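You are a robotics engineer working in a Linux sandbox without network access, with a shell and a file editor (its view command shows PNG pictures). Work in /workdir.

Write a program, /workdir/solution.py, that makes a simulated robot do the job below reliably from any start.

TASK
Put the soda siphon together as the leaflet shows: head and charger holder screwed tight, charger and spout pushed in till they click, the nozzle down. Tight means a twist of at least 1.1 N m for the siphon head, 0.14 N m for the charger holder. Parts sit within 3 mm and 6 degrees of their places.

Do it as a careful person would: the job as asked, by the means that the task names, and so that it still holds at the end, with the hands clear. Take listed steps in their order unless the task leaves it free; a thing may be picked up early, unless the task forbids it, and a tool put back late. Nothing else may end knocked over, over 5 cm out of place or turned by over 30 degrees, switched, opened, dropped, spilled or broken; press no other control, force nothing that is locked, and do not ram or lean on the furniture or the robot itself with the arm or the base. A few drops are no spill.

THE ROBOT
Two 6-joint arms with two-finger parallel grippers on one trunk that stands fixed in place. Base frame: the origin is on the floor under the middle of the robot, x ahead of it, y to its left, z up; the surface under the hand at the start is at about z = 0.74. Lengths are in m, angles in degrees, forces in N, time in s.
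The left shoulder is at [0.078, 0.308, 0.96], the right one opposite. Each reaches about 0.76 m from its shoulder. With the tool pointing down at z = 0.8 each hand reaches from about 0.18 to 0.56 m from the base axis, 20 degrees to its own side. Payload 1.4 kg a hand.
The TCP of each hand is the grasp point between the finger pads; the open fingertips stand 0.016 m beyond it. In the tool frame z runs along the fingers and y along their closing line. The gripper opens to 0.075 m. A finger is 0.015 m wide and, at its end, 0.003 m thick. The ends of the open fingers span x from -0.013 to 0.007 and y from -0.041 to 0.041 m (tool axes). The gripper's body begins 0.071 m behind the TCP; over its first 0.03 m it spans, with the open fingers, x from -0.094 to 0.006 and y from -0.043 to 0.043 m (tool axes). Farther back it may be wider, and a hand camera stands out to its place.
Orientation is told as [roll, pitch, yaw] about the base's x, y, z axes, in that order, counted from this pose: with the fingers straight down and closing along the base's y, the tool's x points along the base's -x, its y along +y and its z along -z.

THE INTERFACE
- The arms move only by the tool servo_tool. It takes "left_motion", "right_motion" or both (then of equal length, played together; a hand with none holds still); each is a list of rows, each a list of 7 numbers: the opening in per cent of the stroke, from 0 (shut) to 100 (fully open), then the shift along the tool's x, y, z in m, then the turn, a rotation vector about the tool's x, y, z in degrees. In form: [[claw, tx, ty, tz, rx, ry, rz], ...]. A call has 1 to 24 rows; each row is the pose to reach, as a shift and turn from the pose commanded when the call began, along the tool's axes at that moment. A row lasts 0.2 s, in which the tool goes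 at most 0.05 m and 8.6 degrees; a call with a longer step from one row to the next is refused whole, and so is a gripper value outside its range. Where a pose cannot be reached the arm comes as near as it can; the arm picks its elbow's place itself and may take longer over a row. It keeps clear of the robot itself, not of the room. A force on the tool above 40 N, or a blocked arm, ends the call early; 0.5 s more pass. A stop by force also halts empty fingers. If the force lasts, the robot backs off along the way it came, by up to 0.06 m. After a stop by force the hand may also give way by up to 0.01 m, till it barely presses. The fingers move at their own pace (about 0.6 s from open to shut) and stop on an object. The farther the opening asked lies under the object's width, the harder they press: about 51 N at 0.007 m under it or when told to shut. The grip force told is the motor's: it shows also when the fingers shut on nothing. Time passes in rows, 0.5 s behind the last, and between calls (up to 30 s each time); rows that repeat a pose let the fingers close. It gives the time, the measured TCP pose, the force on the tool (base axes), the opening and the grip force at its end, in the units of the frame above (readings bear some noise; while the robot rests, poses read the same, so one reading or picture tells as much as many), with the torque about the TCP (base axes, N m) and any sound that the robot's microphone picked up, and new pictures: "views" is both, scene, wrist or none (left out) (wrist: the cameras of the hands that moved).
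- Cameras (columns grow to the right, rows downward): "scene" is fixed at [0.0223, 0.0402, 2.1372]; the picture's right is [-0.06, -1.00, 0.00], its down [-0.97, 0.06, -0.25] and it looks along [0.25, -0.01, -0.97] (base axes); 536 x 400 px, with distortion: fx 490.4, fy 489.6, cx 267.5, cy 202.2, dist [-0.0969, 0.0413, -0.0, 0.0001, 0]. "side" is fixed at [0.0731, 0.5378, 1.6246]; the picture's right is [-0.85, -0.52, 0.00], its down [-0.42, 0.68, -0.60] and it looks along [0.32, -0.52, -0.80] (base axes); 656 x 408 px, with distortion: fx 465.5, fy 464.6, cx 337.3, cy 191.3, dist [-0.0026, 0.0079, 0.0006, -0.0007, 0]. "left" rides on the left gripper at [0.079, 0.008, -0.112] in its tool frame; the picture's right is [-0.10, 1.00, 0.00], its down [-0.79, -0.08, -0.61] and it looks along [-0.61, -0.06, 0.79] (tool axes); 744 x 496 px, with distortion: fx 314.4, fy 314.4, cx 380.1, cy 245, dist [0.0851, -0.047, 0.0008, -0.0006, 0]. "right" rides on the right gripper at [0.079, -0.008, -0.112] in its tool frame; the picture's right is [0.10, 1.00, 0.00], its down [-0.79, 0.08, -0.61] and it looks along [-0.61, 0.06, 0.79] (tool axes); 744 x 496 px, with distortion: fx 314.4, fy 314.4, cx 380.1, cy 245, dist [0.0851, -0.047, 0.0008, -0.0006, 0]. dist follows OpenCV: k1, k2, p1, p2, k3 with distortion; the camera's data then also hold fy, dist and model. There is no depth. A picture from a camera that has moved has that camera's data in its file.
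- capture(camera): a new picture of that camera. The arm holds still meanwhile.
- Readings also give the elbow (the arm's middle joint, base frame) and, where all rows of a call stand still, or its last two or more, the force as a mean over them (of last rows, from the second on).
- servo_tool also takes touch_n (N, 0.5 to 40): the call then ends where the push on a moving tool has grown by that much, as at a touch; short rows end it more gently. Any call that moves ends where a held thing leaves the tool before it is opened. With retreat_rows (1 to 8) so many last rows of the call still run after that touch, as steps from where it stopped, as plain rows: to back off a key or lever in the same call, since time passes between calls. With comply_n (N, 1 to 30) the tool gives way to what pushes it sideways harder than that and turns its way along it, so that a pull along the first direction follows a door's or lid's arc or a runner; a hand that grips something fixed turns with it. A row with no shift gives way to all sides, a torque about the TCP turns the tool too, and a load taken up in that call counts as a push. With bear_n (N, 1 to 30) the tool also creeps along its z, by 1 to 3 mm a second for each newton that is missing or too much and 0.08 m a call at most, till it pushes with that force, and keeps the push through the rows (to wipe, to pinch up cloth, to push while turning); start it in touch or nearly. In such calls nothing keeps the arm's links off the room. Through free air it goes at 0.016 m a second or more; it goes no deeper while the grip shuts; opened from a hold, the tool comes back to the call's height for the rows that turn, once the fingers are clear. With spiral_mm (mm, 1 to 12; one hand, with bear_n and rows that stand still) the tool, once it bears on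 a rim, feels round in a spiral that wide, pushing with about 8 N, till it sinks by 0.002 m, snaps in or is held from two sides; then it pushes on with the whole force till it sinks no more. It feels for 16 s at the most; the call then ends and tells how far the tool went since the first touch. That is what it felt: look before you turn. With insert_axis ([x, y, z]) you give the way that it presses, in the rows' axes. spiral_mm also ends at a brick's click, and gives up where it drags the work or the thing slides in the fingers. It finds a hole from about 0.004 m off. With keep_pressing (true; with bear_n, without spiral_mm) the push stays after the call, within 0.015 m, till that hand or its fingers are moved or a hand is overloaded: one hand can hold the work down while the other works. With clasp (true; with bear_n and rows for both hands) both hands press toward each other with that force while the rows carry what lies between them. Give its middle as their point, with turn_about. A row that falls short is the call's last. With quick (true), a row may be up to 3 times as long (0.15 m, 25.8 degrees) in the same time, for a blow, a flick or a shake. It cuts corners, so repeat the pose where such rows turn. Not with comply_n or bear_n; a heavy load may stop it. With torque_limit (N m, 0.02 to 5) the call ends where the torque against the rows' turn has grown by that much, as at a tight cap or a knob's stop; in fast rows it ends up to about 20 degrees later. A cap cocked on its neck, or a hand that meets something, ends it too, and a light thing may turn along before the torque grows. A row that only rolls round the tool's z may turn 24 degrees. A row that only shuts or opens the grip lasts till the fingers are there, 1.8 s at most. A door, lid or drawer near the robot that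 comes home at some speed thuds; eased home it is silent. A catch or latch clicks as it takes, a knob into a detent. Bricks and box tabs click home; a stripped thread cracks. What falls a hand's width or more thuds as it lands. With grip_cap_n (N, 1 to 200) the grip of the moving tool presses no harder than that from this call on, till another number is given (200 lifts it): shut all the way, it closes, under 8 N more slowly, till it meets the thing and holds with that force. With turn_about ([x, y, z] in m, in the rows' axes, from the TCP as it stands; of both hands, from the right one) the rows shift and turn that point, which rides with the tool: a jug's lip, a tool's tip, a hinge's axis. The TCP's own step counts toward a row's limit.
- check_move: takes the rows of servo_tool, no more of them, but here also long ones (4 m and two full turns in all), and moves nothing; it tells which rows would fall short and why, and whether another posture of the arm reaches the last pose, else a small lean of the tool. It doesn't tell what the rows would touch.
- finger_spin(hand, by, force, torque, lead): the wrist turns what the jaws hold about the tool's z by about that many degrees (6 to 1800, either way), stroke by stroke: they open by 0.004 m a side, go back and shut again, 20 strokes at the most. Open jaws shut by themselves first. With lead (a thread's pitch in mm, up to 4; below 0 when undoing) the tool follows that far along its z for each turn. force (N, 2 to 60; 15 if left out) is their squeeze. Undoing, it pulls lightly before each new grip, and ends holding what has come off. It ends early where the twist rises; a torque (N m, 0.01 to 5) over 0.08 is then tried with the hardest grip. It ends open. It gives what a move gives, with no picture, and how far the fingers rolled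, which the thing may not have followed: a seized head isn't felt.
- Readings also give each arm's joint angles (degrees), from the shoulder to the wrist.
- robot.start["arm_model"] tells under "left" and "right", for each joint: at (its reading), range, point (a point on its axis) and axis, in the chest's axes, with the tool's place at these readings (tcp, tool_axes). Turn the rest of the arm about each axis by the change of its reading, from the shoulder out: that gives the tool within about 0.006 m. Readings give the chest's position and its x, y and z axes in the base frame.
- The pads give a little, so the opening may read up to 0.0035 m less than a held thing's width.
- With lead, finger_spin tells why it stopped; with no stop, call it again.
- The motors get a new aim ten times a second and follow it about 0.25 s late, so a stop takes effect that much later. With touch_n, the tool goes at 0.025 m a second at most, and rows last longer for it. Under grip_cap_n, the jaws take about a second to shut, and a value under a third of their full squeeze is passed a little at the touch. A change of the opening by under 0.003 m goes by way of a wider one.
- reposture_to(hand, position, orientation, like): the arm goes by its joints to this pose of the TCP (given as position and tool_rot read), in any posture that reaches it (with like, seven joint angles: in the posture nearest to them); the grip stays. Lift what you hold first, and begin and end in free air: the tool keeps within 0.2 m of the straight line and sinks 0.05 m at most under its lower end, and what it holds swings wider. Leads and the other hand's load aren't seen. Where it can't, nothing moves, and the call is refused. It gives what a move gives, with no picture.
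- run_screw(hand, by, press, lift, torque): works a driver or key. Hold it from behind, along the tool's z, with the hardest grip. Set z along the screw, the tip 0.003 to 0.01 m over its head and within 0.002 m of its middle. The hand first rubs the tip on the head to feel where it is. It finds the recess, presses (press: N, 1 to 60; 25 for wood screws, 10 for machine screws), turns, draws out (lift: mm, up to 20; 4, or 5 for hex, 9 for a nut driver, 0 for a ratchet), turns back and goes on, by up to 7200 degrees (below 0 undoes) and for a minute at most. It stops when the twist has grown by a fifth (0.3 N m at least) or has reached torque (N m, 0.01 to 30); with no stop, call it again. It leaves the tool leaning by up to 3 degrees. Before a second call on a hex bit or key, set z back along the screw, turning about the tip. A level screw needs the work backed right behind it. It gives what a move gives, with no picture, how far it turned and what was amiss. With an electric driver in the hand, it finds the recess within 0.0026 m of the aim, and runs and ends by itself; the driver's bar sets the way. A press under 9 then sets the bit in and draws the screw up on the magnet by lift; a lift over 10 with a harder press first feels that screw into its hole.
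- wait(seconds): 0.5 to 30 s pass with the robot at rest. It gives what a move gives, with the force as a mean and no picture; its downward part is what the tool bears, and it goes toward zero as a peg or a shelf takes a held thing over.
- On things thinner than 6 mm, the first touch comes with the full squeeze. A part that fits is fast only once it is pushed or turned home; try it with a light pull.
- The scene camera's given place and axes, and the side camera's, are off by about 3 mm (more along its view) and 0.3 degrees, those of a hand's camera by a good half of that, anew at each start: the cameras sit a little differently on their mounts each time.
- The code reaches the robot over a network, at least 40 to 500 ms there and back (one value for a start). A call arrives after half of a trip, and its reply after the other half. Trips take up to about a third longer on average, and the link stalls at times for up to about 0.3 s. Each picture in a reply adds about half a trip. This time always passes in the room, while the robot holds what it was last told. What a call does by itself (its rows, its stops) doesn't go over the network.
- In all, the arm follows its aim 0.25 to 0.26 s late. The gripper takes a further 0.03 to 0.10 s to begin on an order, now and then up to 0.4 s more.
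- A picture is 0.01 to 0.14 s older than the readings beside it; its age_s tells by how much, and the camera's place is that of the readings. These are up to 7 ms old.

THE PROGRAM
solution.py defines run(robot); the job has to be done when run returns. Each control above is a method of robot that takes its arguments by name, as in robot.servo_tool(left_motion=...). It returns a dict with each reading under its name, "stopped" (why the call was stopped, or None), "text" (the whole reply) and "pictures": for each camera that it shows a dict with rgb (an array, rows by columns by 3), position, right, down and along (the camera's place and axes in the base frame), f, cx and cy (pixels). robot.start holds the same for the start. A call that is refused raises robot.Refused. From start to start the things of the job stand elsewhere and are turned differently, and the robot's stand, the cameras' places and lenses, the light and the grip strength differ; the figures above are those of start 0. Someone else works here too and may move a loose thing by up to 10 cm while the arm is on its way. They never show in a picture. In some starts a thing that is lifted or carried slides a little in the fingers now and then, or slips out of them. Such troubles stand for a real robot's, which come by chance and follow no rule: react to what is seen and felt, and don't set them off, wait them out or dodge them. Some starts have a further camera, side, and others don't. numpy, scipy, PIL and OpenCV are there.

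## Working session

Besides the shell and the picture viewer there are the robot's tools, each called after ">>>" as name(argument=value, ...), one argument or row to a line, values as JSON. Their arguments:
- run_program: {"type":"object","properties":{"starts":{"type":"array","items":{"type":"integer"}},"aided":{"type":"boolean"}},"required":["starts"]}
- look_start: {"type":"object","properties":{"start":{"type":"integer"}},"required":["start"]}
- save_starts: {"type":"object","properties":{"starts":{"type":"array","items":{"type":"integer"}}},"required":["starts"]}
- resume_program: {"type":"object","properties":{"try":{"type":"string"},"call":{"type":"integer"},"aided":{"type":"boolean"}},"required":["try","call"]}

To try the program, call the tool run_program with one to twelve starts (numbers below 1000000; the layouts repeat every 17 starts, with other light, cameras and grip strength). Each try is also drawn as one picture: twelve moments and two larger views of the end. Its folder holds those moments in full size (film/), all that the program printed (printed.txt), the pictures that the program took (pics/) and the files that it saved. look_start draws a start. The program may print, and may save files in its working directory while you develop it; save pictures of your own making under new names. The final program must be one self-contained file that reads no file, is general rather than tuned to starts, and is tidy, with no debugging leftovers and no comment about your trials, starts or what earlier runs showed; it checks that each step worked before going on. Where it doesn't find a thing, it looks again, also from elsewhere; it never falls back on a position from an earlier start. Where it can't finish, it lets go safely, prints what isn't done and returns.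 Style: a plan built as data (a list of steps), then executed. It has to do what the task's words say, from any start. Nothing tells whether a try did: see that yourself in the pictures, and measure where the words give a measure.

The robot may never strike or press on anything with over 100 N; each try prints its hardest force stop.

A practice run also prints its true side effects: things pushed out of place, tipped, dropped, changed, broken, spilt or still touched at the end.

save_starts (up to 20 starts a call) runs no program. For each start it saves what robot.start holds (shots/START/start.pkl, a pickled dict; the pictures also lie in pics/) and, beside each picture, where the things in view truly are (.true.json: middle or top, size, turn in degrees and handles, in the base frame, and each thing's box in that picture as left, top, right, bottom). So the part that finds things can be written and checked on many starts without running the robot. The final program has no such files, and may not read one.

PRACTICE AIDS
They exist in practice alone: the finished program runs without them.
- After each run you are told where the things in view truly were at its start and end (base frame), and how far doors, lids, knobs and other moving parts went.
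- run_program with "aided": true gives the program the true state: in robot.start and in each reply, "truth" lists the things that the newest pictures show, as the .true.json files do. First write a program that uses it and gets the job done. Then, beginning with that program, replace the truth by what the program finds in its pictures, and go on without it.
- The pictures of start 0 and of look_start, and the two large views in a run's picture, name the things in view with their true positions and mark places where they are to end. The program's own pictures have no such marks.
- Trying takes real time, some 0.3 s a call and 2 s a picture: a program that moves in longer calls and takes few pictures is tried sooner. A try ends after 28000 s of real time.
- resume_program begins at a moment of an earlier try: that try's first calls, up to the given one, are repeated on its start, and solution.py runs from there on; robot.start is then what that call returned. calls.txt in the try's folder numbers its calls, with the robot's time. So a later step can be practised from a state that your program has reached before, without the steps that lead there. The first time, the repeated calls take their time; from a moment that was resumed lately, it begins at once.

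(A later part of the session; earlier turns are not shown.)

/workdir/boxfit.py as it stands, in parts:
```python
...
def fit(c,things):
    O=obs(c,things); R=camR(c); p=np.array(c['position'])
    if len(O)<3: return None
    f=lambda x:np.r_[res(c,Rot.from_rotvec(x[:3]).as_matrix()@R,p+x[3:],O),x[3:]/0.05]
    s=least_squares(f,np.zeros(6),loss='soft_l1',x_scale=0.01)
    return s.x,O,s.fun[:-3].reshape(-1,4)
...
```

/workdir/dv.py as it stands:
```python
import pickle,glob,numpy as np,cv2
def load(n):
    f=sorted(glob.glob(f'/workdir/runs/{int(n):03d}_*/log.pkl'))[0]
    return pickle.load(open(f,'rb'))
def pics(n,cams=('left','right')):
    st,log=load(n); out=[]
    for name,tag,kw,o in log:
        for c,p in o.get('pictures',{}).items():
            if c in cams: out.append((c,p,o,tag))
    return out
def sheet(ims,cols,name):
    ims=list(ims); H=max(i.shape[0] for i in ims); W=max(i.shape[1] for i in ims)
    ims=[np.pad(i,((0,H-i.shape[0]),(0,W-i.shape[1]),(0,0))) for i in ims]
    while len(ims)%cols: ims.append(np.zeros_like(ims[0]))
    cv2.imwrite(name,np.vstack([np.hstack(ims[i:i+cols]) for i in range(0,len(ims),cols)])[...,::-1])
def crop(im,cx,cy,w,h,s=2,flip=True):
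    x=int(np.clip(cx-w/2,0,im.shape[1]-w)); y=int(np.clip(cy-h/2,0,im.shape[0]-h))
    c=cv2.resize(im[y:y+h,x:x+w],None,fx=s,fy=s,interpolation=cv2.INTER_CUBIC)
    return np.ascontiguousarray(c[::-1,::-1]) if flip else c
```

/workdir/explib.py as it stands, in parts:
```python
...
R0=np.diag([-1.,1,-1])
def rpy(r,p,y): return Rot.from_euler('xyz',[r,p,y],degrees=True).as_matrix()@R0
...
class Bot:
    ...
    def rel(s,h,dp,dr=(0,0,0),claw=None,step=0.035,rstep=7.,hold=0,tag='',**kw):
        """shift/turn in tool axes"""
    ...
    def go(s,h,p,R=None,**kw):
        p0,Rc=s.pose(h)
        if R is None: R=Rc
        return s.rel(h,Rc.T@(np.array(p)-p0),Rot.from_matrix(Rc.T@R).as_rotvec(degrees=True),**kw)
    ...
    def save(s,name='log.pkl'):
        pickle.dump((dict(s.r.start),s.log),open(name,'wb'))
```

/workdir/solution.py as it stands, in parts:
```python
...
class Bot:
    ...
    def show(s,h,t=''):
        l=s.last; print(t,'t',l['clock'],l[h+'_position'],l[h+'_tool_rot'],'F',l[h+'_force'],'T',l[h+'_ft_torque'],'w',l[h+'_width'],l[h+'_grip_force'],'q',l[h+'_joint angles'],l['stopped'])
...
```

```bash
cd /workdir; cat > kin.py <<'E'
import numpy as np
from scipy.spatial.transform import Rotation as Rot
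J=[0,1,3,4,5,6]
class Arm:
    def __init__(s,start,h):
        m=start['arm_model'][h]; c=np.array([0,0,0.96])
        s.q0=np.radians(np.array(m['at'])[J]); s.pt=np.array(m['point'])[J]+c; s.ax=np.array(m['axis'])[J]
        s.ax/=np.linalg.norm(s.ax,axis=1)[:,None]
        s.p0=np.array(m['tcp'])+c; u,_,vt=np.linalg.svd(np.array(m['tool_axes']).T); s.R0=u@vt
        s.lim=np.radians(np.array(m['range'])[J])
    def fk(s,q,full=False):
        R=np.eye(3); t=np.zeros(3); A=[];P=[]
        for i in range(6):
            A.append(R@s.ax[i]); P.append(R@s.pt[i]+t)
            Ri=Rot.from_rotvec(s.ax[i]*(q[i]-s.q0[i])).as_matrix()
            t=t+R@(s.pt[i]-Ri@s.pt[i]); R=R@Ri
        if full: return R@s.p0+t,R@s.R0,np.array(A),np.array(P)
        return R@s.p0+t,R@s.R0
    def jac(s,q):
        p,R,A,P=s.fk(q,True); return p,R,np.r_[np.cross(A,p-P).T,A.T]
    def ik(s,p,R,q=None,n=60):
        q=s.q0.copy() if q is None else q.copy()
        for i in range(n):
            pc,Rc,Jm=s.jac(q); e=np.r_[p-pc,0.2*Rot.from_matrix(R@Rc.T).as_rotvec()]
            if np.linalg.norm(e)<1e-5: break
            Jm[3:]*=0.2
            d=np.linalg.solve(Jm.T@Jm+1e-5*np.eye(6),Jm.T@e); d*=min(1,0.4/np.abs(d).max())
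            q=np.clip(q+d,s.lim[:,0],s.lim[:,1])
        return q,np.linalg.norm(e)
E
python3 - <<'E'
from kin import *; from dv import *; from explib import *
np.set_printoptions(precision=2,suppress=True,linewidth=200)
st,log=load(3)
for h in ['right']:
    A=Arm(st,h)
    for n,t,kw,o in log[:14]:
        q=np.radians(np.array(o[h+'_joint angles'])[J]); p,R=A.fk(q)
        s=''
        if h in o.get('pictures',{}):
            c=o['pictures'][h]; Rr=rpy(*o[h+'_tool_rot']); s=(Rr.T@(c['position']-o[h+'_position'])*1000,Rr.T@c['along']*100,Rr.T@c['right']*100)
        print((p-o[h+'_position'])*1000,Rot.from_matrix(R@rpy(*o[h+'_tool_rot']).T).as_rotvec(degrees=True),s)
np.set_printoptions(precision=4,suppress=True,linewidth=200)
for h in ['left','right']:
  for s in [0,5]:
    A=Arm(pickle.load(open(f'shots/{s}/start.pkl','rb')),h)
    print(h,*A.fk(np.radians([0,0,90,0,90,0]),True),sep='\n') if s==0 else print(A.fk(np.radians([0,0,90,0,90,0]))[0])
E
```

```text
[-0.41 -0.15 -0.11] [ 0.02  0.04 -0.1 ] (array([  79.15,   -8.26, -111.51]), array([-60.95,   6.  ,  79.05]), array([ 9.7 , 99.54, -0.08]))
[-0.03  0.26  0.1 ] [ 0.03 -0.01  0.03] (array([  79.33,   -8.12, -111.32]), array([-60.96,   6.05,  79.04]), array([ 9.81, 99.52, -0.05]))
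[0.14 0.21 0.03] [0.05 0.05 0.09] (array([  80.07,   -8.29, -111.34]), array([-60.98,   6.18,  79.02]), array([ 9.88, 99.51, -0.17]))
[-0.06 -0.44 -0.3 ] [-0.06  0.06  0.01] (array([  79.52,   -8.13, -111.44]), array([-60.93,   6.03,  79.07]), array([ 9.74, 99.52, -0.09]))
[ 0.09  0.1  -0.2 ] [0.02 0.01 0.05] 
[-0.   -0.31 -0.09] [-0.07  0.06 -0.02] (array([  78.99,   -8.01, -111.15]), array([-60.89,   5.99,  79.09]), array([ 9.82, 99.52,  0.03]))
[ 0.05 -0.01  0.22] [-0.02  0.   -0.  ] (array([  78.83,   -7.78, -111.14]), array([-60.98,   5.93,  79.04]), array([ 9.74, 99.53,  0.04]))
[ 0.6  -0.01  0.38] [ 0.02 -0.07 -0.09] (array([  78.96,   -7.56, -111.12]), array([-60.93,   5.97,  79.08]), array([ 9.83, 99.52,  0.05]))
[0.1  0.42 0.11] [0.06 0.02 0.01] (array([  78.75,   -8.28, -111.43]), array([-60.81,   6.08,  79.15]), array([ 9.87, 99.52, -0.08]))
[ 0.16 -0.    0.16] [0.04 0.04 0.08] (array([  78.96,   -8.42, -111.46]), array([-60.94,   6.05,  79.05]), array([ 9.8 , 99.52, -0.06]))
[-0.01 -0.07  0.09] [-0.03 -0.05 -0.08] (array([  79.7 ,   -7.96, -111.54]), array([-60.87,   5.98,  79.11]), array([ 9.76, 99.52,  0.  ]))
[-0.2   0.08  0.16] [-0.05  0.01  0.1 ] 
[-0.16  0.05 -0.29] [-0.03  0.09 -0.02] (array([  78.96,   -8.15, -111.09]), array([-60.93,   6.01,  79.06]), array([ 9.82, 99.52,  0.01]))
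[ 0.    0.1  -0.13] [-0.02 -0.01 -0.01] (array([  79.34,   -8.29, -111.39]), array([-60.86,   5.98,  79.12]), array([ 9.81, 99.52,  0.04]))
left
[0.5653 0.3    1.24  ]
[[-0.0001  0.0001  1.    ]
 [-0.0001  1.     -0.0001]
 [-1.     -0.0001 -0.0001]]
[[ 0.      0.     -1.    ]
 [ 0.0001  1.      0.    ]
 [ 0.0001  1.     -0.    ]
 [ 0.0001  1.      0.    ]
 [ 0.      0.0001  1.    ]
 [-1.      0.0001  0.0001]]
[[0.06   0.3    0.9191]
 [0.0801 0.3    0.96  ]
 [0.08   0.3    1.224 ]
 [0.325  0.2999 1.2839]
 [0.3989 0.3    1.3234]
 [0.4342 0.3    1.284 ]]
[0.5653 0.3    1.2401]
right
[ 0.5652 -0.3     1.24  ]
[[-0.0001  0.0001  1.    ]
 [-0.0001  1.     -0.0001]
 [-1.     -0.0001 -0.0001]]
[[ 0.      0.      1.    ]
 [ 0.0001  1.      0.    ]
 [ 0.0001  1.      0.    ]
 [ 0.0001  1.      0.    ]
 [-0.0001  0.     -1.    ]
 [ 1.     -0.     -0.0001]]
[[ 0.06   -0.3     0.9191]
 [ 0.08   -0.3     0.96  ]
 [ 0.08   -0.3     1.224 ]
 [ 0.325  -0.3     1.284 ]
 [ 0.399  -0.3     1.3235]
 [ 0.4343 -0.3001  1.284 ]]
[ 0.5653 -0.2999  1.24  ]
```

```bash
cd /workdir
cat > main_a.py <<'E'
def run(robot):
    b=Bot(robot); rng=np.random.default_rng(1)
    for h,sg in (('right',-1),('left',1)):
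        o='left' if h=='right' else 'right'
        b.go(o,[0.3,-sg*0.45,0.98],rpy(0,0,0))
        A=Arm(robot.start,h); n=0
        while n<26:
            p=np.array([rng.uniform(0.25,0.5),sg*rng.uniform(-0.08,0.3),rng.uniform(0.96,1.08)])
            base=np.degrees(np.arctan2(p[1]-sg*0.3,p[0]-0.06))
            yaw=base+rng.uniform(-90,90); pit=rng.uniform(-35,15); rol=rng.uniform(-20,20)
            R=Rot.from_euler('z',base,degrees=True).as_matrix()@Rot.from_euler('xy',[rol,pit],degrees=True).as_matrix()@Rot.from_euler('z',yaw-base,degrees=True).as_matrix()@R0
            q,e=A.ik(p,R)
            if e>1e-3 or np.min(np.minimum(q-A.lim[:,0],A.lim[:,1]-q))<0.05: continue
            cam=p+R@[0.079,0,-0.112]; d=R@[-0.25,0,0.97]; hit=cam+d*(0.76-cam[2])/d[2]
            if not(0.3<hit[0]<0.6 and -0.25<hit[1]<0.12): continue
            b.go(h,p,R,hold=2,views='wrist',tag='cal'); n+=1
            if n%9==1:
                for d in ([0,0.02,0],[0,-0.04,0],[0,0.02,0]):
                    b.rel(h,d,dr=[0,0,d[1]*300],hold=2,views='wrist',tag='back')
        b.go(h,[0.35,sg*0.15,0.97],rpy(0,0,0))
        for ax in range(3):
            for st in [0.001]*6+[-0.001]*10:
                d=np.zeros(3); d[ax]=st
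                b.rel(h,d,tag='step%d'%ax)
    b.save()
E
cat explib.py kin.py main_a.py > solution.py
```

```text
(no output)
```

>>> run_program(
  starts=[0,15],
  aided=true,
)

```text
start 0: the program ran to its end; ended at 313 s after 173 calls; force stops 0; side effects: none; picture: runs/004_start0/film.png
truly, at the start (base frame, m): siphon foot middle [0.489, -0.088, 0.751], turned 30.0 degrees; siphon bottle middle [0.423, 0.121, 0.822], turned 33.0 degrees; neck sleeve middle [0.487, 0.026, 0.768], turned -180.0 degrees; riser tube middle [0.552, 0.033, 0.75], turned -172.0 degrees; head gasket middle [0.537, 0.142, 0.743], turned 130.0 degrees; siphon head middle [0.352, -0.027, 0.774], turned 160.0 degrees; siphon spout middle [0.319, -0.327, 0.778], turned -104.0 degrees; soda charger middle [0.485, -0.351, 0.772], turned 150.0 degrees; charger holder middle [0.517, -0.209, 0.777], turned -31.0 degrees; ice block middle [0.31, 0.47, 0.757], turned -96.0 degrees; drying block middle [0.329, -0.278, 0.76], turned -104.0 degrees; ice block middle [0.31, 0.53, 0.757], turned -82.0 degrees; ice dish middle [0.31, 0.5, 0.744], turned -90.0 degrees; gold strainer lid middle [0.415, 0.43, 0.764], turned -90.0 degrees; gold shaker tin middle [0.415, 0.535, 0.795], turned -90.0 degrees; gold shaker cap middle [0.51, 0.43, 0.751], turned -90.0 degrees
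truly, at the end (base frame, m): siphon foot middle [0.489, -0.088, 0.751], turned 30.0 degrees; siphon bottle middle [0.423, 0.121, 0.822], turned 33.0 degrees; neck sleeve middle [0.487, 0.026, 0.768], turned -180.0 degrees; riser tube middle [0.552, 0.033, 0.75], turned -172.0 degrees; head gasket middle [0.537, 0.142, 0.743], turned 130.0 degrees; siphon head middle [0.352, -0.027, 0.774], turned 160.0 degrees; siphon spout middle [0.319, -0.327, 0.778], turned -104.0 degrees; soda charger middle [0.485, -0.351, 0.772], turned 150.0 degrees; charger holder middle [0.517, -0.209, 0.777], turned -31.0 degrees; garnish tin middle [0.295, -0.59, 0.752], turned -90.0 degrees; drying block middle [0.329, -0.278, 0.76], turned -104.0 degrees; syrup flask middle [0.365, -0.676, 0.751], turned -93.0 degrees; gin flask middle [0.225, -0.674, 0.751], turned -86.0 degrees; gold strainer lid middle [0.415, 0.43, 0.764], turned -90.0 degrees; gold shaker cap middle [0.51, 0.43, 0.751], turned -90.0 degrees; ice block middle [0.31, 0.47, 0.757], turned -96.0 degrees
truly, parts that move: blue pizza box inner wall turns from 90 (shut) to 0 (open) degrees: 0 at the start, 0 to 0 on the way, 0 at the end; blue pizza box wall top turns from 90 (shut) to 0 (open) degrees: -0 at the start, -0 to -0 on the way, -0 at the end

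start 15: the program ran to its end; ended at 274 s after 173 calls; force stops 0; side effects: none; picture: runs/004_start15/film.png
truly, at the start (base frame, m): siphon foot middle [0.397, 0.108, 0.751], turned 67.0 degrees; siphon bottle middle [0.283, 0.077, 0.822], turned -76.0 degrees; neck sleeve middle [0.202, 0.062, 0.768], turned -29.0 degrees; riser tube middle [0.358, -0.043, 0.75], turned 71.0 degrees; head gasket middle [0.208, 0.166, 0.743], turned 58.0 degrees; siphon head middle [0.439, -0.217, 0.774], turned 170.0 degrees; siphon spout middle [0.292, -0.22, 0.778], turned -90.0 degrees; soda charger middle [0.253, -0.28, 0.772], turned 77.0 degrees; charger holder middle [0.238, -0.006, 0.777], turned 72.0 degrees; drying block middle [0.29, -0.17, 0.76], turned -90.0 degrees; leaflet middle [0.583, 0.104, 0.873], turned -90.0 degrees; gold strainer lid middle [0.315, 0.53, 0.764], turned -90.0 degrees
truly, at the end (base frame, m): siphon foot middle [0.397, 0.108, 0.751], turned 67.0 degrees; siphon bottle middle [0.283, 0.077, 0.822], turned -76.0 degrees; neck sleeve middle [0.202, 0.062, 0.768], turned -29.0 degrees; riser tube middle [0.358, -0.043, 0.75], turned 71.0 degrees; head gasket middle [0.208, 0.166, 0.743], turned 58.0 degrees; siphon head middle [0.439, -0.217, 0.774], turned 170.0 degrees; siphon spout middle [0.292, -0.22, 0.778], turned -90.0 degrees; soda charger middle [0.253, -0.28, 0.772], turned 77.0 degrees; charger holder middle [0.238, -0.006, 0.777], turned 72.0 degrees; garnish tin middle [0.195, -0.49, 0.752], turned -90.0 degrees; syrup flask middle [0.265, -0.576, 0.751], turned -93.0 degrees; leaflet middle [0.583, 0.104, 0.873], turned -90.0 degrees; gin flask middle [0.125, -0.574, 0.751], turned -86.0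 degrees; drying block middle [0.29, -0.17, 0.76], turned -90.0 degrees; blue pizza box inner wall middle [0.195, -0.684, 0.741], turned to 0.0 degrees (shut 90.0, open 0.0); blue pizza box wall top middle [0.195, -0.712, 0.741], turned to -0.0 degrees (shut 90.0, open 0.0)
truly, parts that move: blue pizza box inner wall turns from 90 (shut) to 0 (open) degrees: 0 at the start, 0 to 0 on the way, 0 at the end; blue pizza box wall top turns from 90 (shut) to 0 (open) degrees: -0 at the start, -0 to -0 on the way, -0 at the end; blue pizza box left front ear turns from 90 (shut) to 0 (open) degrees: -0 at the start, -0 to -0 on the way, -0 at the end; blue pizza box front wall turns from 90 (shut) to 0 (open) degrees: -0 at the start, -0 to -0 on the way, -0 at the end
```

```bash
cd /workdir; cat >> dv.py <<'E'
def load(n,s='*'):
    f=sorted(glob.glob(f'/workdir/runs/{int(n):03d}_start{s}/log.pkl'))[0]
    return pickle.load(open(f,'rb'))
E
cat > an1.py <<'E'
from kin import *; from dv import *; from explib import *; import boxfit as bf
np.set_printoptions(precision=1,suppress=True,linewidth=220)
import sys
for s in [0,15]:
  st,log=load(4,s)
  for h in ['right','left']:
    A=Arm(st,h); D=[]
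    for n,t,kw,o in log:
        if h in o.get('pictures',{}):
            c=o['pictures'][h]; r=bf.fit(c,o['truth'])
            if r is None: continue
            x,O,e=r; rms=np.sqrt((e**2).mean())
            if rms>1.3 or len(O)<4: continue
            tcp=np.array(o[h+'_position']); dt=Rot.from_rotvec(x[:3]).apply(tcp-c['position'])+c['position']+x[3:]-tcp
            q=np.radians(np.array(o[h+'_joint angles'])[J]); p,R,Jm=A.jac(q)
            dq=np.linalg.solve(Jm,np.r_[dt,x[:3]])
            D.append((q,dq,np.r_[dt,x[:3]],Jm))
            if s==0 and h=='right': print(t,np.degrees(q),'dq',np.degrees(dq),'tcp',dt*1000,'rot',np.degrees(x[:3]),len(O),rms.round(1))
    dq=np.degrees([d[1] for d in D]); print(s,h,len(D),dq.mean(0),dq.std(0))
st,log=load(4,0)
prev=None
for n,t,kw,o in log:
    if t.startswith('step') and 'right_motion' in kw:
        R=rpy(*o['right_tool_rot']); 
        if prev is None: prev=np.array(o['right_position'])
        print(t,kw['right_motion'][0][1:4],R.T@(np.array(o['right_position'])-prev)*1000,o['right_tool_rot'],o['right_force'],o['right_joint angles'])
E
python3 an1.py
```

```text
0 right 0 nan nan
0 left 0 nan nan
15 right 0 nan nan
15 left 0 nan nan
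step0 [0.001, 0.0, 0.0] [0. 0. 0.] [2.5, -1.5, 1.4] [-5.2, -2.7, -2.1] [24.2, 19.2, 0.0, 82.4, 76.1, 88.3, 22.9]
step0 [0.001, 0.0, 0.0] [-0.1 -0.1 -0. ] [2.5, -1.5, 1.3] [-4.6, -1.5, -2.0] [24.2, 19.2, 0.0, 82.4, 76.1, 88.3, 22.9]
step0 [0.001, 0.0, 0.0] [-0.1 -0.1 -0. ] [2.5, -1.5, 1.3] [-3.7, -1.3, -1.0] [24.2, 19.2, 0.0, 82.4, 76.1, 88.3, 22.9]
step0 [0.001, 0.0, 0.0] [-0.   0.1  0. ] [2.5, -1.5, 1.3] [-2.8, -0.8, -1.7] [24.2, 19.1, 0.0, 82.4, 76.1, 88.3, 22.9]
step0 [0.001, 0.0, 0.0] [ 0.2  0.3 -0.1] [2.5, -1.5, 1.3] [-0.4, 0.1, -0.9] [24.3, 19.1, 0.0, 82.4, 76.1, 88.3, 23.0]
step0 [0.001, 0.0, 0.0] [-0.   0.1  0. ] [2.5, -1.5, 1.2] [0.7, 1.0, 1.0] [24.2, 19.1, 0.0, 82.4, 76.1, 88.3, 23.0]
step0 [-0.001, 0.0, 0.0] [0.1 0.1 0. ] [2.5, -1.5, 1.2] [0.7, 1.2, 1.7] [24.2, 19.1, 0.0, 82.4, 76.1, 88.3, 23.0]
step0 [-0.001, 0.0, 0.0] [0.1 0.2 0. ] [2.5, -1.5, 1.2] [-1.8, -0.7, -2.0] [24.2, 19.1, 0.0, 82.4, 76.1, 88.3, 23.0]
step0 [-0.001, 0.0, 0.0] [0.1 0.2 0. ] [2.5, -1.5, 1.2] [-0.9, -1.0, 0.3] [24.3, 19.1, 0.0, 82.4, 76.1, 88.3, 23.0]
step0 [-0.001, 0.0, 0.0] [-0.2 -0.   0. ] [2.5, -1.5, 1.2] [-4.3, -1.0, -1.8] [24.2, 19.2, 0.0, 82.4, 76.1, 88.3, 23.0]
step0 [-0.001, 0.0, 0.0] [-0.2 -0.  -0.1] [2.5, -1.5, 1.2] [-4.1, -0.8, -2.2] [24.2, 19.2, 0.0, 82.3, 76.1, 88.3, 23.0]
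step0 [-0.001, 0.0, 0.0] [-1.2  0.5 -1.5] [2.5, -1.7, 1.1] [-6.3, -3.2, -2.8] [24.2, 19.2, 0.0, 81.9, 76.3, 88.3, 23.1]
step0 [-0.001, 0.0, 0.0] [-2.3  0.8 -1.2] [2.5, -1.6, 1.1] [-6.0, -2.6, -2.6] [24.2, 19.6, 0.0, 81.5, 76.5, 88.3, 23.0]
step0 [-0.001, 0.0, 0.0] [-2.4  0.8 -1.2] [2.5, -1.6, 1.1] [-6.8, -2.7, -3.3] [24.2, 19.7, 0.0, 81.4, 76.5, 88.3, 23.0]
step0 [-0.001, 0.0, 0.0] [-3.5  1.3 -0.6] [2.5, -1.5, 1.1] [-7.1, -2.0, -3.1] [24.2, 20.0, 0.0, 81.2, 76.5, 88.3, 23.0]
step0 [-0.001, 0.0, 0.0] [-4.7  0.9 -0.8] [2.5, -1.6, 1.0] [-6.2, -3.2, -3.5] [24.0, 20.1, 0.0, 80.9, 76.5, 88.3, 23.0]
step1 [0.0, 0.001, 0.0] [-5.3  1.3 -1.4] [2.5, -1.6, 1.0] [-6.9, -2.5, -2.5] [24.0, 20.3, 0.0, 80.5, 76.7, 88.3, 23.0]
step1 [0.0, 0.001, 0.0] [-6.3  1.8 -2. ] [2.5, -1.7, 1.0] [-7.1, -3.7, -3.0] [24.0, 20.5, 0.0, 80.1, 76.9, 88.3, 23.1]
step1 [0.0, 0.001, 0.0] [-6.   2.6 -1.7] [2.5, -1.6, 1.1] [-5.6, -1.1, -2.5] [24.2, 20.5, 0.0, 80.1, 76.9, 88.3, 23.1]
step1 [0.0, 0.001, 0.0] [-6.   2.7 -1.7] [2.5, -1.6, 1.1] [-5.7, -2.7, -3.1] [24.2, 20.5, 0.0, 80.1, 76.9, 88.3, 23.1]
step1 [0.0, 0.001, 0.0] [-6.6  3.5 -2. ] [2.5, -1.7, 1.1] [-6.0, -3.4, -3.2] [24.3, 20.7, 0.0, 79.8, 77.0, 88.3, 23.2]
step1 [0.0, 0.001, 0.0] [-6.5  3.8 -2. ] [2.5, -1.6, 1.0] [-6.9, -3.1, -3.2] [24.3, 20.8, 0.0, 79.7, 77.0, 88.3, 23.3]
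step1 [0.0, -0.001, 0.0] [-6.6  3.8 -1.9] [2.5, -1.7, 1.0] [-5.3, -3.6, -3.6] [24.3, 20.8, 0.0, 79.7, 77.0, 88.3, 23.3]
step1 [0.0, -0.001, 0.0] [-6.7  3.5 -2. ] [2.5, -1.7, 0.9] [-5.0, -2.6, -1.3] [24.3, 20.8, 0.0, 79.7, 77.0, 88.3, 23.3]
step1 [0.0, -0.001, 0.0] [-7.1  3.  -2. ] [2.5, -1.7, 0.8] [-4.0, -1.2, -0.6] [24.2, 20.8, 0.0, 79.7, 77.0, 88.3, 23.3]
step1 [0.0, -0.001, 0.0] [-7.5  2.6 -1.9] [2.5, -1.7, 0.8] [-1.2, -1.5, 0.3] [24.1, 20.8, 0.0, 79.7, 77.0, 88.3, 23.3]
step1 [0.0, -0.001, 0.0] [-7.7  2.4 -1.9] [2.5, -1.7, 0.7] [-2.7, -1.0, -0.7] [24.0, 20.8, 0.0, 79.7, 77.0, 88.3, 23.3]
step1 [0.0, -0.001, 0.0] [-7.7  2.2 -1.9] [2.5, -1.7, 0.7] [-0.4, 0.6, -0.9] [24.0, 20.8, 0.0, 79.7, 77.0, 88.3, 23.3]
step1 [0.0, -0.001, 0.0] [-7.8  1.8 -1.8] [2.5, -1.7, 0.6] [-0.5, 1.2, 0.1] [23.9, 20.8, 0.0, 79.7, 77.0, 88.3, 23.3]
step1 [0.0, -0.001, 0.0] [-8.   1.3 -1.7] [2.5, -1.7, 0.6] [0.1, 0.9, 1.5] [23.8, 20.8, 0.0, 79.8, 76.9, 88.3, 23.3]
step1 [0.0, -0.001, 0.0] [-8.4  0.9 -1.8] [2.5, -1.7, 0.6] [0.9, 1.9, 2.3] [23.8, 20.7, 0.0, 79.8, 76.9, 88.3, 23.2]
step1 [0.0, -0.001, 0.0] [-8.8 -0.6 -1.8] [2.5, -1.7, 0.5] [0.0, 1.5, 0.9] [23.5, 20.7, 0.0, 79.8, 76.9, 88.3, 23.0]
step2 [0.0, 0.0, 0.001] [-8.8 -0.7 -1.7] [2.5, -1.7, 0.5] [1.7, 1.0, 2.3] [23.5, 20.7, 0.0, 79.8, 76.9, 88.3, 23.0]
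step2 [0.0, 0.0, 0.001] [-7.7 -1.  -1. ] [2.4, -1.4, 0.5] [2.8, 2.5, 2.1] [23.5, 20.7, 0.0, 80.1, 76.9, 88.3, 23.0]
step2 [0.0, 0.0, 0.001] [-7.4 -1.4 -0.1] [2.4, -1.3, 0.5] [2.8, 1.2, 1.6] [23.5, 20.7, 0.0, 80.2, 76.9, 88.3, 23.0]
step2 [0.0, 0.0, 0.001] [-7.8 -1.3  0. ] [2.4, -1.4, 0.5] [1.4, 2.3, 3.1] [23.5, 20.7, 0.0, 80.3, 76.8, 88.3, 23.0]
step2 [0.0, 0.0, 0.001] [-6.8 -1.5  1.9] [2.3, -1.2, 0.5] [1.6, 1.7, 1.8] [23.5, 20.7, 0.0, 80.7, 76.5, 88.3, 23.0]
step2 [0.0, 0.0, 0.001] [-7.4 -1.4  2.3] [2.4, -1.3, 0.5] [2.4, 1.2, 1.9] [23.5, 20.7, 0.0, 80.8, 76.3, 88.3, 23.0]
step2 [0.0, 0.0, -0.001] [-7.3 -1.3  2.3] [2.4, -1.3, 0.6] [1.3, 0.6, 3.1] [23.5, 20.7, 0.0, 80.8, 76.3, 88.3, 23.0]
step2 [0.0, 0.0, -0.001] [-7.4 -1.5  2.4] [2.4, -1.3, 0.5] [2.3, 1.3, 2.6] [23.5, 20.7, 0.0, 80.8, 76.3, 88.3, 22.9]
step2 [0.0, 0.0, -0.001] [-7.3 -1.4  2.4] [2.4, -1.3, 0.5] [0.6, 0.0, 0.1] [23.5, 20.7, 0.0, 80.8, 76.3, 88.3, 23.0]
step2 [0.0, 0.0, -0.001] [-7.3 -1.5  2.4] [2.3, -1.3, 0.5] [0.0, 0.9, -0.1] [23.5, 20.7, 0.0, 80.8, 76.4, 88.3, 23.0]
step2 [0.0, 0.0, -0.001] [-7.2 -1.5  2.3] [2.3, -1.3, 0.5] [-0.3, -0.4, -1.9] [23.5, 20.7, 0.0, 80.8, 76.4, 88.3, 22.9]
step2 [0.0, 0.0, -0.001] [-7.1 -1.7  2.2] [2.3, -1.2, 0.5] [-2.7, -0.3, -2.1] [23.5, 20.8, 0.0, 80.7, 76.5, 88.3, 22.9]
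step2 [0.0, 0.0, -0.001] [-6.4 -2.1  1.8] [2.3, -1.1, 0.5] [-2.8, -0.3, -2.0] [23.5, 20.8, 0.0, 80.7, 76.6, 88.3, 22.9]
step2 [0.0, 0.0, -0.001] [-6.  -2.2  1.8] [2.2, -1.0, 0.5] [-3.4, -0.6, -2.2] [23.5, 20.8, 0.0, 80.7, 76.8, 88.3, 22.9]
step2 [0.0, 0.0, -0.001] [-6.  -2.2  1.8] [2.2, -0.9, 0.5] [-3.5, -0.1, -2.6] [23.5, 20.8, 0.0, 80.7, 76.8, 88.3, 22.9]
step2 [0.0, 0.0, -0.001] [-4.8 -2.9  1.2] [2.0, -0.6, 0.5] [-3.0, -0.6, -2.8] [23.4, 20.8, 0.0, 80.6, 77.3, 88.4, 22.9]/workdir/an1.py:19: RuntimeWarning: Mean of empty slice.
  dq=np.degrees([d[1] for d in D]); print(s,h,len(D),dq.mean(0),dq.std(0))
numpy/_core/_methods.py:144: RuntimeWarning: invalid value encountered in scalar divide
  ret = ret.dtype.type(ret / rcount)
numpy/_core/_methods.py:222: RuntimeWarning: Degrees of freedom <= 0 for slice
  ret = _var(a, axis=axis, dtype=dtype, out=out, ddof=ddof,
numpy/_core/_methods.py:180: RuntimeWarning: invalid value encountered in divide
  arrmean = um.true_divide(arrmean, div, out=arrmean,
numpy/_core/_methods.py:214: RuntimeWarning: invalid value encountered in scalar divide
  ret = ret.dtype.type(ret / rcount)
```

```bash
cd /workdir; python3 - <<'E'
from dv import *
st,log=load(4,0)
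n,t,kw,o=log[3]
print(o['truth'][:3]); print([x['name'] for x in o['truth']]); print({k:v for k,v in o['pictures']['right'].items() if k!='rgb'})
print(st['truth'][:2])
P=pics(4)
sheet([cv2.resize(p['rgb'],None,fx=.5,fy=.5,interpolation=cv2.INTER_AREA)[::-1,::-1] for c,p,o,t in P[:32:2]],4,'v/a.png')
E
ls runs/004_start0/pics | head -20; ls runs/004_start0/pics | wc -l; du -sh runs; df -h . | tail -1
```

```text
[{'name': 'siphon foot', 'centre': [0.489, -0.088, 0.751], 'size': [0.09, 0.09, 0.022], 'yaw': 30.0, 'tilt': 0, 'foot_top_z': [0.74, 0.762]}, {'name': 'siphon bottle', 'centre': [0.423, 0.121, 0.822], 'size': [0.06, 0.06, 0.165], 'yaw': 33.0, 'tilt': 0, 'foot_top_z': [0.74, 0.905]}, {'name': 'neck sleeve', 'centre': [0.487, 0.026, 0.768], 'size': [0.035, 0.035, 0.056], 'yaw': -180.0, 'tilt': 0, 'foot_top_z': [0.74, 0.796]}]
['siphon foot', 'siphon bottle', 'neck sleeve', 'riser tube', 'head gasket', 'siphon head', 'siphon spout', 'soda charger', 'charger holder', 'ice block', 'ice block', 'gold shaker tin', 'drying block', 'ice dish', 'gold strainer lid', 'gold shaker cap']
{'position': array([ 0.2122, -0.2695,  1.055 ]), 'right': array([-0.287 ,  0.9534, -0.093 ]), 'down': array([0.3758, 0.2014, 0.9046]), 'along': array([ 0.8812,  0.2246, -0.4161]), 'f': 314.4, 'cx': 380.1, 'cy': 245.0, 'fy': 314.4, 'dist': array([ 0.0851, -0.047 ,  0.0008, -0.0006,  0.    ]), 'model': 'radial', 'age_s': 0.043}
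[{'name': 'siphon foot', 'centre': [0.489, -0.088, 0.751], 'size': [0.09, 0.09, 0.022], 'yaw': 30.0, 'tilt': 0, 'foot_top_z': [0.74, 0.762]}, {'name': 'siphon bottle', 'centre': [0.423, 0.121, 0.822], 'size': [0.06, 0.06, 0.165], 'yaw': 33.0, 'tilt': 0, 'foot_top_z': [0.74, 0.905]}]
000_left.json
000_left.png
000_right.json
000_right.png
000_scene.json
000_scene.png
000_side.json
000_side.png
002_right.json
002_right.png
003_right.json
003_right.png
004_right.json
004_right.png
006_right.json
006_right.png
007_right.json
007_right.png
008_right.json
008_right.png
148
283M	runs
/dev/vda        252G  1.7G   80G   3% /
```

View /workdir/v/a.png

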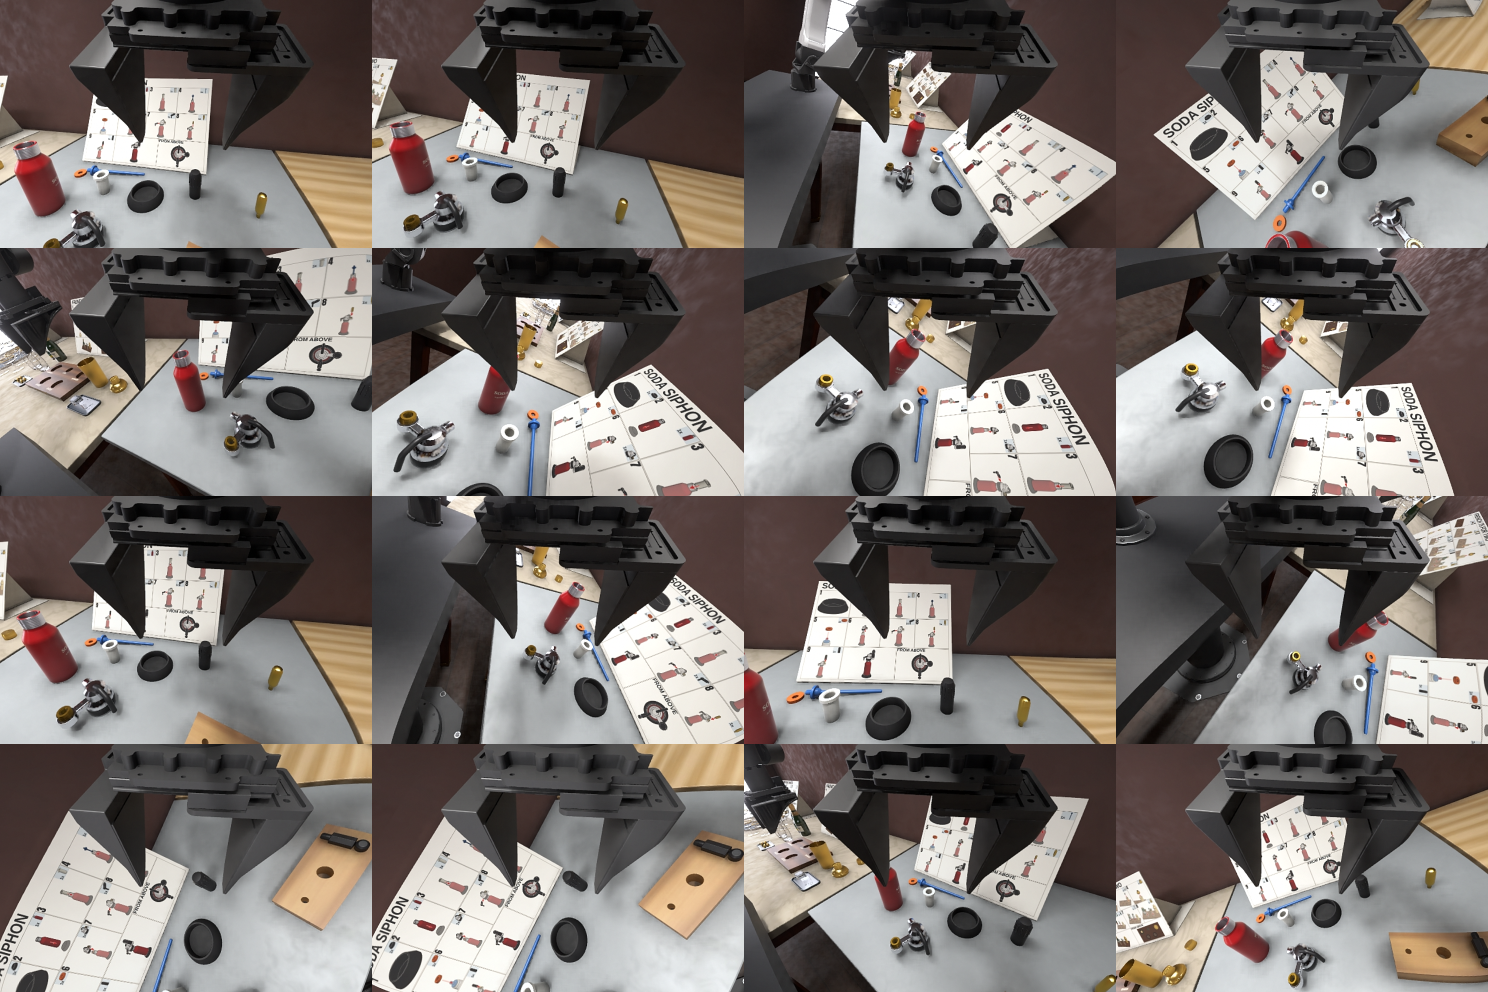

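```bash
cd /workdir; ls -la --time-style=full-iso runs/004_start0/solution.py runs/004_start0/log.pkl runs/004_start15/solution.py runs/004_start15/log.pkl
mkdir -p src; cat > src/a_geom.py <<'E'
import cv2
import numpy as np
from scipy.spatial import ConvexHull
from scipy.spatial.transform import Rotation

MM = 0.001
X, Y, Z = np.eye(3)


# ---------------------------------------------------------------- geometry

def unit(v):
    v = np.asarray(v, float)
    return v / np.maximum(np.linalg.norm(v, axis=-1, keepdims=True), 1e-12)


def norm(v):
    return float(np.linalg.norm(v))


def turn(axis, degrees):
    return rot_exp(unit(axis) * np.radians(degrees))


def rot_exp(w):
    return cv2.Rodrigues(np.asarray(w, float))[0]


def rot_log(R):
    return Rotation.from_matrix(R).as_rotvec()


def skew(v):
    return np.array([[0, -v[2], v[1]], [v[2], 0, -v[0]], [-v[1], v[0], 0.0]])


def pose(p=(0, 0, 0), R=np.eye(3)):
    T = np.eye(4)
    T[:3, :3], T[:3, 3] = R, p
    return T


def inverse(T):
    return pose(-T[:3, :3].T @ T[:3, 3], T[:3, :3].T)


def apply(T, points):
    return np.asarray(points, float) @ T[:3, :3].T + T[:3, 3]


def nudged(T, twist):
    """T shifted by twist[:3] and turned about its own origin by twist[3:]."""
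    return pose(T[:3, 3] + twist[:3], rot_exp(twist[3:]) @ T[:3, :3])


def twist_to(A, B):
    return np.r_[B[:3, 3] - A[:3, 3], rot_log(B[:3, :3] @ A[:3, :3].T)]


def carry(lever):
    """Maps a twist about a point to the same twist about point + lever."""
    M = np.eye(6)
    M[:3, 3:] = -skew(lever)
    return M


def orthonormal(R):
    u, _, vt = np.linalg.svd(R)
    return u @ vt


class Lens:
    """A pinhole camera with OpenCV's distortion."""

    def __init__(self, picture):
        self.f = np.array([picture["f"], picture.get("fy", picture["f"])], float)
        self.c = np.array([picture["cx"], picture["cy"]], float)
        self.dist = np.array(picture.get("dist", np.zeros(5)), float)
        self.size = np.array(picture["rgb"].shape[1::-1])

    def pixels(self, points):
        """Pixels of points given in the camera's axes; far outside where they cannot show."""
        depth = points[..., 2]
        x, y = (points[..., i] / np.maximum(depth, 1e-6) for i in (0, 1))
        k1, k2, p1, p2, k3 = self.dist
        r2 = x * x + y * y
        unseen = (depth < 0.01) | (r2 > 1.9)
        r2 = np.minimum(r2, 1.9)
        gain = 1 + r2 * (k1 + r2 * (k2 + r2 * k3))
        uv = np.stack([x * gain + 2 * p1 * x * y + p2 * (r2 + 2 * x * x),
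                       y * gain + 2 * p2 * x * y + p1 * (r2 + 2 * y * y)], -1) * self.f + self.c
        uv[unseen] = -1000.0
        return uv

    def rays(self, uv):
        K = np.array([[self.f[0], 0, self.c[0]], [0, self.f[1], self.c[1]], [0, 0, 1]])
        xy = cv2.undistortPoints(np.asarray(uv, float).reshape(-1, 1, 2), K, self.dist)[:, 0]
        return unit(np.c_[xy, np.ones(len(xy))])

    def inside(self, uv, margin=0):
        return np.all((uv >= margin) & (uv <= self.size - 1 - margin), axis=-1)


# ---------------------------------------------------------------- shapes

class Lathe:
    """A solid of revolution. The profile lists (radius, height, surface) in mm, from the bottom
    outwards and up; each surface is that of the face which ends at its point."""

    def __init__(self, profile, origin=(0, 0, 0), axis=Z):
        self.rz = np.array([p[:2] for p in profile], float) * MM
        self.surface = np.array([SURFACES.index(p[2]) for p in profile[1:]])
        self.origin, self.axis = np.array(origin, float) * MM, unit(axis)

    def rim_points(self, count=12):
        across = unit(np.cross(self.axis, X if abs(self.axis[0]) < 0.9 else Y))
        a = np.linspace(0, 2 * np.pi, count, endpoint=False)
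        ring = np.outer(np.cos(a), across) + np.outer(np.sin(a), np.cross(self.axis, across))
        return np.vstack([self.origin + z * self.axis + r * ring for r, z in self.rz])

    def cast(self, eye, rays):
        """Distance and surface of each ray's first hit."""
        e = eye - self.origin
        ez, dz = e @ self.axis, (rays @ self.axis)[:, None]
        r0, z0 = self.rz[:-1].T
        dr, dh = np.diff(self.rz, axis=0).T
        dh = np.where(np.abs(dh) < 2e-5, 2e-5, dh)
        slope = dr / dh
        b0, b1 = r0 + slope * (ez - z0), slope * dz
        a = 1 - dz * dz - b1 * b1
        b = (rays @ e)[:, None] - ez * dz - b0 * b1
        disc = b * b - a * (e @ e - ez * ez - b0 * b0)
        root = np.sqrt(np.maximum(disc, 0))
        best = np.full(disc.shape, np.inf)
        for sign in (-1, 1):
            t = (sign * root - b) / np.where(np.abs(a) < 1e-12, 1e-12, a)
            s = (ez + t * dz - z0) / dh
            best = np.where((disc > 0) & (t > 0) & (s >= 0) & (s <= 1), np.minimum(best, t), best)
        return best.min(1), self.surface[best.argmin(1)]

    def edges(self, eye, spacing):
        """Points on the creases and on the outline as seen from the eye, with their tangents."""
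        e = eye - self.origin
        height = e @ self.axis
        out = e - height * self.axis
        rho, e1 = max(norm(out), 1e-6), unit(out)
        e2 = np.cross(self.axis, e1)
        points, tangents = [], []
        for r, z in self.rz[self.rz[:, 0] > 0]:
            a = np.linspace(0, 2 * np.pi, int(max(12, 2 * np.pi * r / spacing)), endpoint=False)[:, None]
            points.append(z * self.axis + r * (np.cos(a) * e1 + np.sin(a) * e2))
            tangents.append(np.cos(a) * e2 - np.sin(a) * e1)
        for (r0, z0), (dr, dh) in zip(self.rz, np.diff(self.rz, axis=0)):
            cos = (r0 + dr / dh * (height - z0)) / rho if abs(dh) > 1e-4 else 2
            if abs(cos) < 1:
                count = int(max(1, np.hypot(dr, dh) / spacing))
                s = (np.arange(count)[:, None] + 0.5) / count
                for side in (-1, 1):
                    radial = cos * e1 + side * np.sqrt(1 - cos * cos) * e2
                    points.append((z0 + s * dh) * self.axis + (r0 + s * dr) * radial)
                    tangents.append(np.tile(unit(dh * self.axis + dr * radial), (count, 1)))
        return np.vstack(points) + self.origin, np.vstack(tangents)


class Hull:
    """The convex hull of some corners, given in mm."""

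    def __init__(self, corners, surface):
        self.corners = np.array(corners, float) * MM
        hull = ConvexHull(self.corners)
        self.planes, self.surface = hull.equations, SURFACES.index(surface)
        self.lines = [self.corners[np.delete(hull.simplices[i], k)]
                      for i in range(len(hull.simplices)) for k, j in enumerate(hull.neighbors[i])
                      if j > i and self.planes[i, :3] @ self.planes[j, :3] < 0.999]

    def rim_points(self):
        return self.corners

    def cast(self, eye, rays):
        rate = rays @ self.planes[:, :3].T
        t = -(self.planes[:, :3] @ eye + self.planes[:, 3]) / np.where(np.abs(rate) < 1e-12, 1e-12, rate)
        enter = np.where(rate < 0, t, -np.inf).max(1)
        leave = np.where(rate < 0, np.inf, t).min(1)
        return np.where((enter < leave) & (enter > 0), enter, np.inf), np.full(len(rays), self.surface)

    def edges(self, eye, spacing):
        points, tangents = [], []
        for a, b in self.lines:
            count = int(max(1, norm(b - a) / spacing))
            points.append(a + (np.arange(count)[:, None] + 0.5) / count * (b - a))
            tangents.append(np.tile(unit(b - a), (count, 1)))
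        return np.vstack(points), np.vstack(tangents)


class Shape:
    """Some solids that move as one. The blanks hide what is behind them but give no edges."""

    def __init__(self, *solids, blanks=()):
        self.solids, self.blanks = solids, tuple(blanks)
        self.outline = np.vstack([s.rim_points() for s in self.solids + self.blanks])
        self.centre = (self.outline.min(0) + self.outline.max(0)) / 2
        self.radius = np.linalg.norm(self.outline - self.centre, axis=1).max() * 1.05

    def cast(self, T, eye, rays):
        eye, rays = apply(inverse(T), eye), rays @ T[:3, :3]
        depth, surface = np.full(len(rays), np.inf), np.zeros(len(rays), int)
        near = np.linalg.norm(np.cross(self.centre - eye, rays), axis=1) < self.radius
        if near.any():
            hits = [s.cast(eye, rays[near]) for s in self.solids + self.blanks]
            depths, surfaces = (np.array(h) for h in zip(*hits))
            depth[near] = depths.min(0)
            surface[near] = surfaces[depths.argmin(0), np.arange(depths.shape[1])]
        return depth, np.where(np.isfinite(depth), surface, 0)

    def edges(self, eye, spacing):
        points, tangents = zip(*(s.edges(eye, spacing) for s in self.solids))
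        return np.vstack(points), np.vstack(tangents)


def box(xs, ys, zs):
    return [(x, y, z) for x in xs for y in ys for z in zs]

E
cat > src/b_shapes.py <<'E'

SURFACES = ("none", "hand", "black", "black top", "red", "chrome", "white", "white top", "blue",
            "orange", "gold", "gold top", "wood", "hole")

SHAPES = {
    "foot": Shape(Lathe([(0, 0, ""), (45, 0, "black"), (45, 2, "black"), (34, 22, "black"),
                         (31, 22, "black top"), (31, 4, "black"), (0, 4, "black top")])),
    "bottle": Shape(Lathe([(0, 0, ""), (28, 0, "red"), (30, 3, "red"), (30, 120, "red"), (26, 133, "red"),
                           (17, 145, "red"), (17, 165, "chrome"), (14, 165, "red"), (14, 100, "chrome"),
                           (0, 100, "hole")])),
    "sleeve": Shape(Lathe([(9, 0, ""), (13, 0, "white"), (13, 52, "white"), (17.5, 52, "white"),
                           (17.5, 56, "white"), (9, 56, "white top"), (9, 0, "white")])),
    "tube": Shape(Lathe([(0, 0, ""), (4, 0, "blue"), (4, 143, "blue"), (9, 150, "blue"), (15, 152, "blue"),
                         (15, 156, "blue"), (5, 156, "blue"), (4.5, 171, "blue"), (0, 171, "blue")])),
    "gasket": Shape(Lathe([(6, 0, ""), (15, 0, "orange"), (15, 7, "orange"), (6, 7, "orange"), (6, 0, "orange")])),
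    "charger": Shape(Lathe([(0, 0, ""), (4, 0, "gold"), (4, 10, "gold"), (9, 18, "gold"), (9, 57, "gold"),
                            (6.4, 62.4, "gold"), (0, 65, "gold")])),
    "holder": Shape(Lathe([(0, 0, ""), (14, 0, "black"), (14, 62, "black"), (10, 74, "black"), (0, 74, "black")])),
    "block": Shape(Hull(box((-75, 75), (-35, 35), (0, 40)), "wood")),
}

E
cat > vt.py <<'E'
import numpy as np,cv2,pickle,json
exec(open('/workdir/src/a_geom.py').read()); exec(open('/workdir/src/b_shapes.py').read())
from dv import *
NAMES={'siphon foot':'foot','siphon bottle':'bottle','neck sleeve':'sleeve','riser tube':'tube','head gasket':'gasket','siphon head':'head','siphon spout':'spout','soda charger':'charger','charger holder':'holder','drying block':'block'}
def campose(c): return pose(c['position'],orthonormal(np.c_[c['right'],c['down'],c['along']]))
def tposes(things):
    out={}
    for t in things:
        n=NAMES.get(t['name'])
        if n and t['tilt']==0 and n not in('head',): out[n]=pose([*t['centre'][:2],0.74],turn(Z,t['yaw']))
    return out
def castall(scene,eye,rays):
    d=np.full(len(rays),np.inf); s=np.zeros(len(rays),int)
    for sh,T in scene:
        dd,ss=sh.cast(T,eye,rays); m=dd<d; d[m]=dd[m]; s[m]=ss[m]
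    return d,s
def contour(shape,T,C,lens,scene,px=2.5):
    eye=C[:3,3]; dist=norm(apply(T,shape.centre)-eye); mpp=dist/lens.f[0]
    P,t=shape.edges(apply(inverse(T),eye),px*mpp)
    W=apply(T,P); tw=t@T[:3,:3].T
    Ci=inverse(C); uv=lens.pixels(apply(Ci,W)); ok=lens.inside(uv,4)
    P,W,tw,uv=P[ok],W[ok],tw[ok],uv[ok]
    if not len(P): return None
    r=np.linalg.norm(W-eye,axis=1); ray=(W-eye)/r[:,None]; cr=np.cross(ray,tw); m=unit(cr)
    da,sa=castall(scene,eye,unit(W+m*0.2*mpp-eye)); db,sb=castall(scene,eye,unit(W-m*0.2*mpp-eye))
    ok=(np.maximum(da,db)>r-0.001)&(sa!=sb)&(np.linalg.norm(cr,axis=1)>0.1)
    tt=unit(lens.pixels(apply(Ci,W+tw*1e-4))-uv); n=np.c_[-tt[:,1],tt[:,0]]
    n*=np.sign(np.sum(n*(lens.pixels(apply(Ci,W+m*1e-4))-uv),1))[:,None]
    return dict(P=P[ok],uv=uv[ok],n=n[ok],a=sa[ok],b=sb[ok])
def overlay(rgb,pts,centre,half,s=5,gamma=0.7,cols=None):
    x0,y0=int(centre[0]-half),int(centre[1]-half)
    M=np.array([[s,0,-x0*s+(s-1)/2],[0,s,-y0*s+(s-1)/2]],float)
    im=cv2.warpAffine((255*(rgb/255.)**gamma).astype(np.uint8),M,(int(2*half*s),)*2,flags=cv2.INTER_CUBIC)
    for k,uv in enumerate(pts):
        for u in uv@M[:,:2].T+M[:,2]: cv2.circle(im,(int(round(u[0])),int(round(u[1]))),1,[(0,255,0),(255,0,255),(0,255,255),(255,255,0)][k%4],-1)
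    return np.ascontiguousarray(im[::-1,::-1])
E
cat > an2.py <<'E'
from vt import *
import boxfit as bf
ims=[]
best={}
for s in range(17):
    d=pickle.load(open(f'shots/{s}/start.pkl','rb'))
    for cam in ['right']:
        th=json.load(open(f'shots/{s}/pics/000_{cam}.true.json'))['things']; c=d['pictures'][cam]
        r=bf.fit(c,th)
        if r is None or np.sqrt((r[2]**2).mean())>1.0 or len(r[1])<5: continue
        C=nudged(campose(c),np.r_[r[0][3:],r[0][:3]]); L=Lens(c); TP=tposes(th); scene=[(SHAPES[n],T) for n,T in TP.items() if n in SHAPES]
        pts=[contour(SHAPES[n],T,C,L,scene) for n,T in TP.items() if n in SHAPES]
        im=cv2.resize(c['rgb'],None,fx=2,fy=2,interpolation=cv2.INTER_CUBIC)
        for p in pts:
            if p: 
                for u in p['uv']: cv2.circle(im,(int(u[0]*2+1),int(u[1]*2+1)),1,(0,255,0),-1)
        ims.append(im[:640][::-1,::-1]); print(s)
sheet(ims[:2],1,'v/a.png')
E
python3 an2.py
```

```text
-rw-r--r-- 1 agent agent 81984159 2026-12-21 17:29:12.044083597 +0000 runs/004_start0/log.pkl
-rw-r--r-- 1 agent agent     4610 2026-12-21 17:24:58.155011509 +0000 runs/004_start0/solution.py
-rw-r--r-- 1 agent agent 82000120 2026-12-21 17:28:59.128082829 +0000 runs/004_start15/log.pkl
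-rw-r--r-- 1 agent agent     4610 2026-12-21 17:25:03.533636022 +0000 runs/004_start15/solution.py
0
3
5
9
12
```

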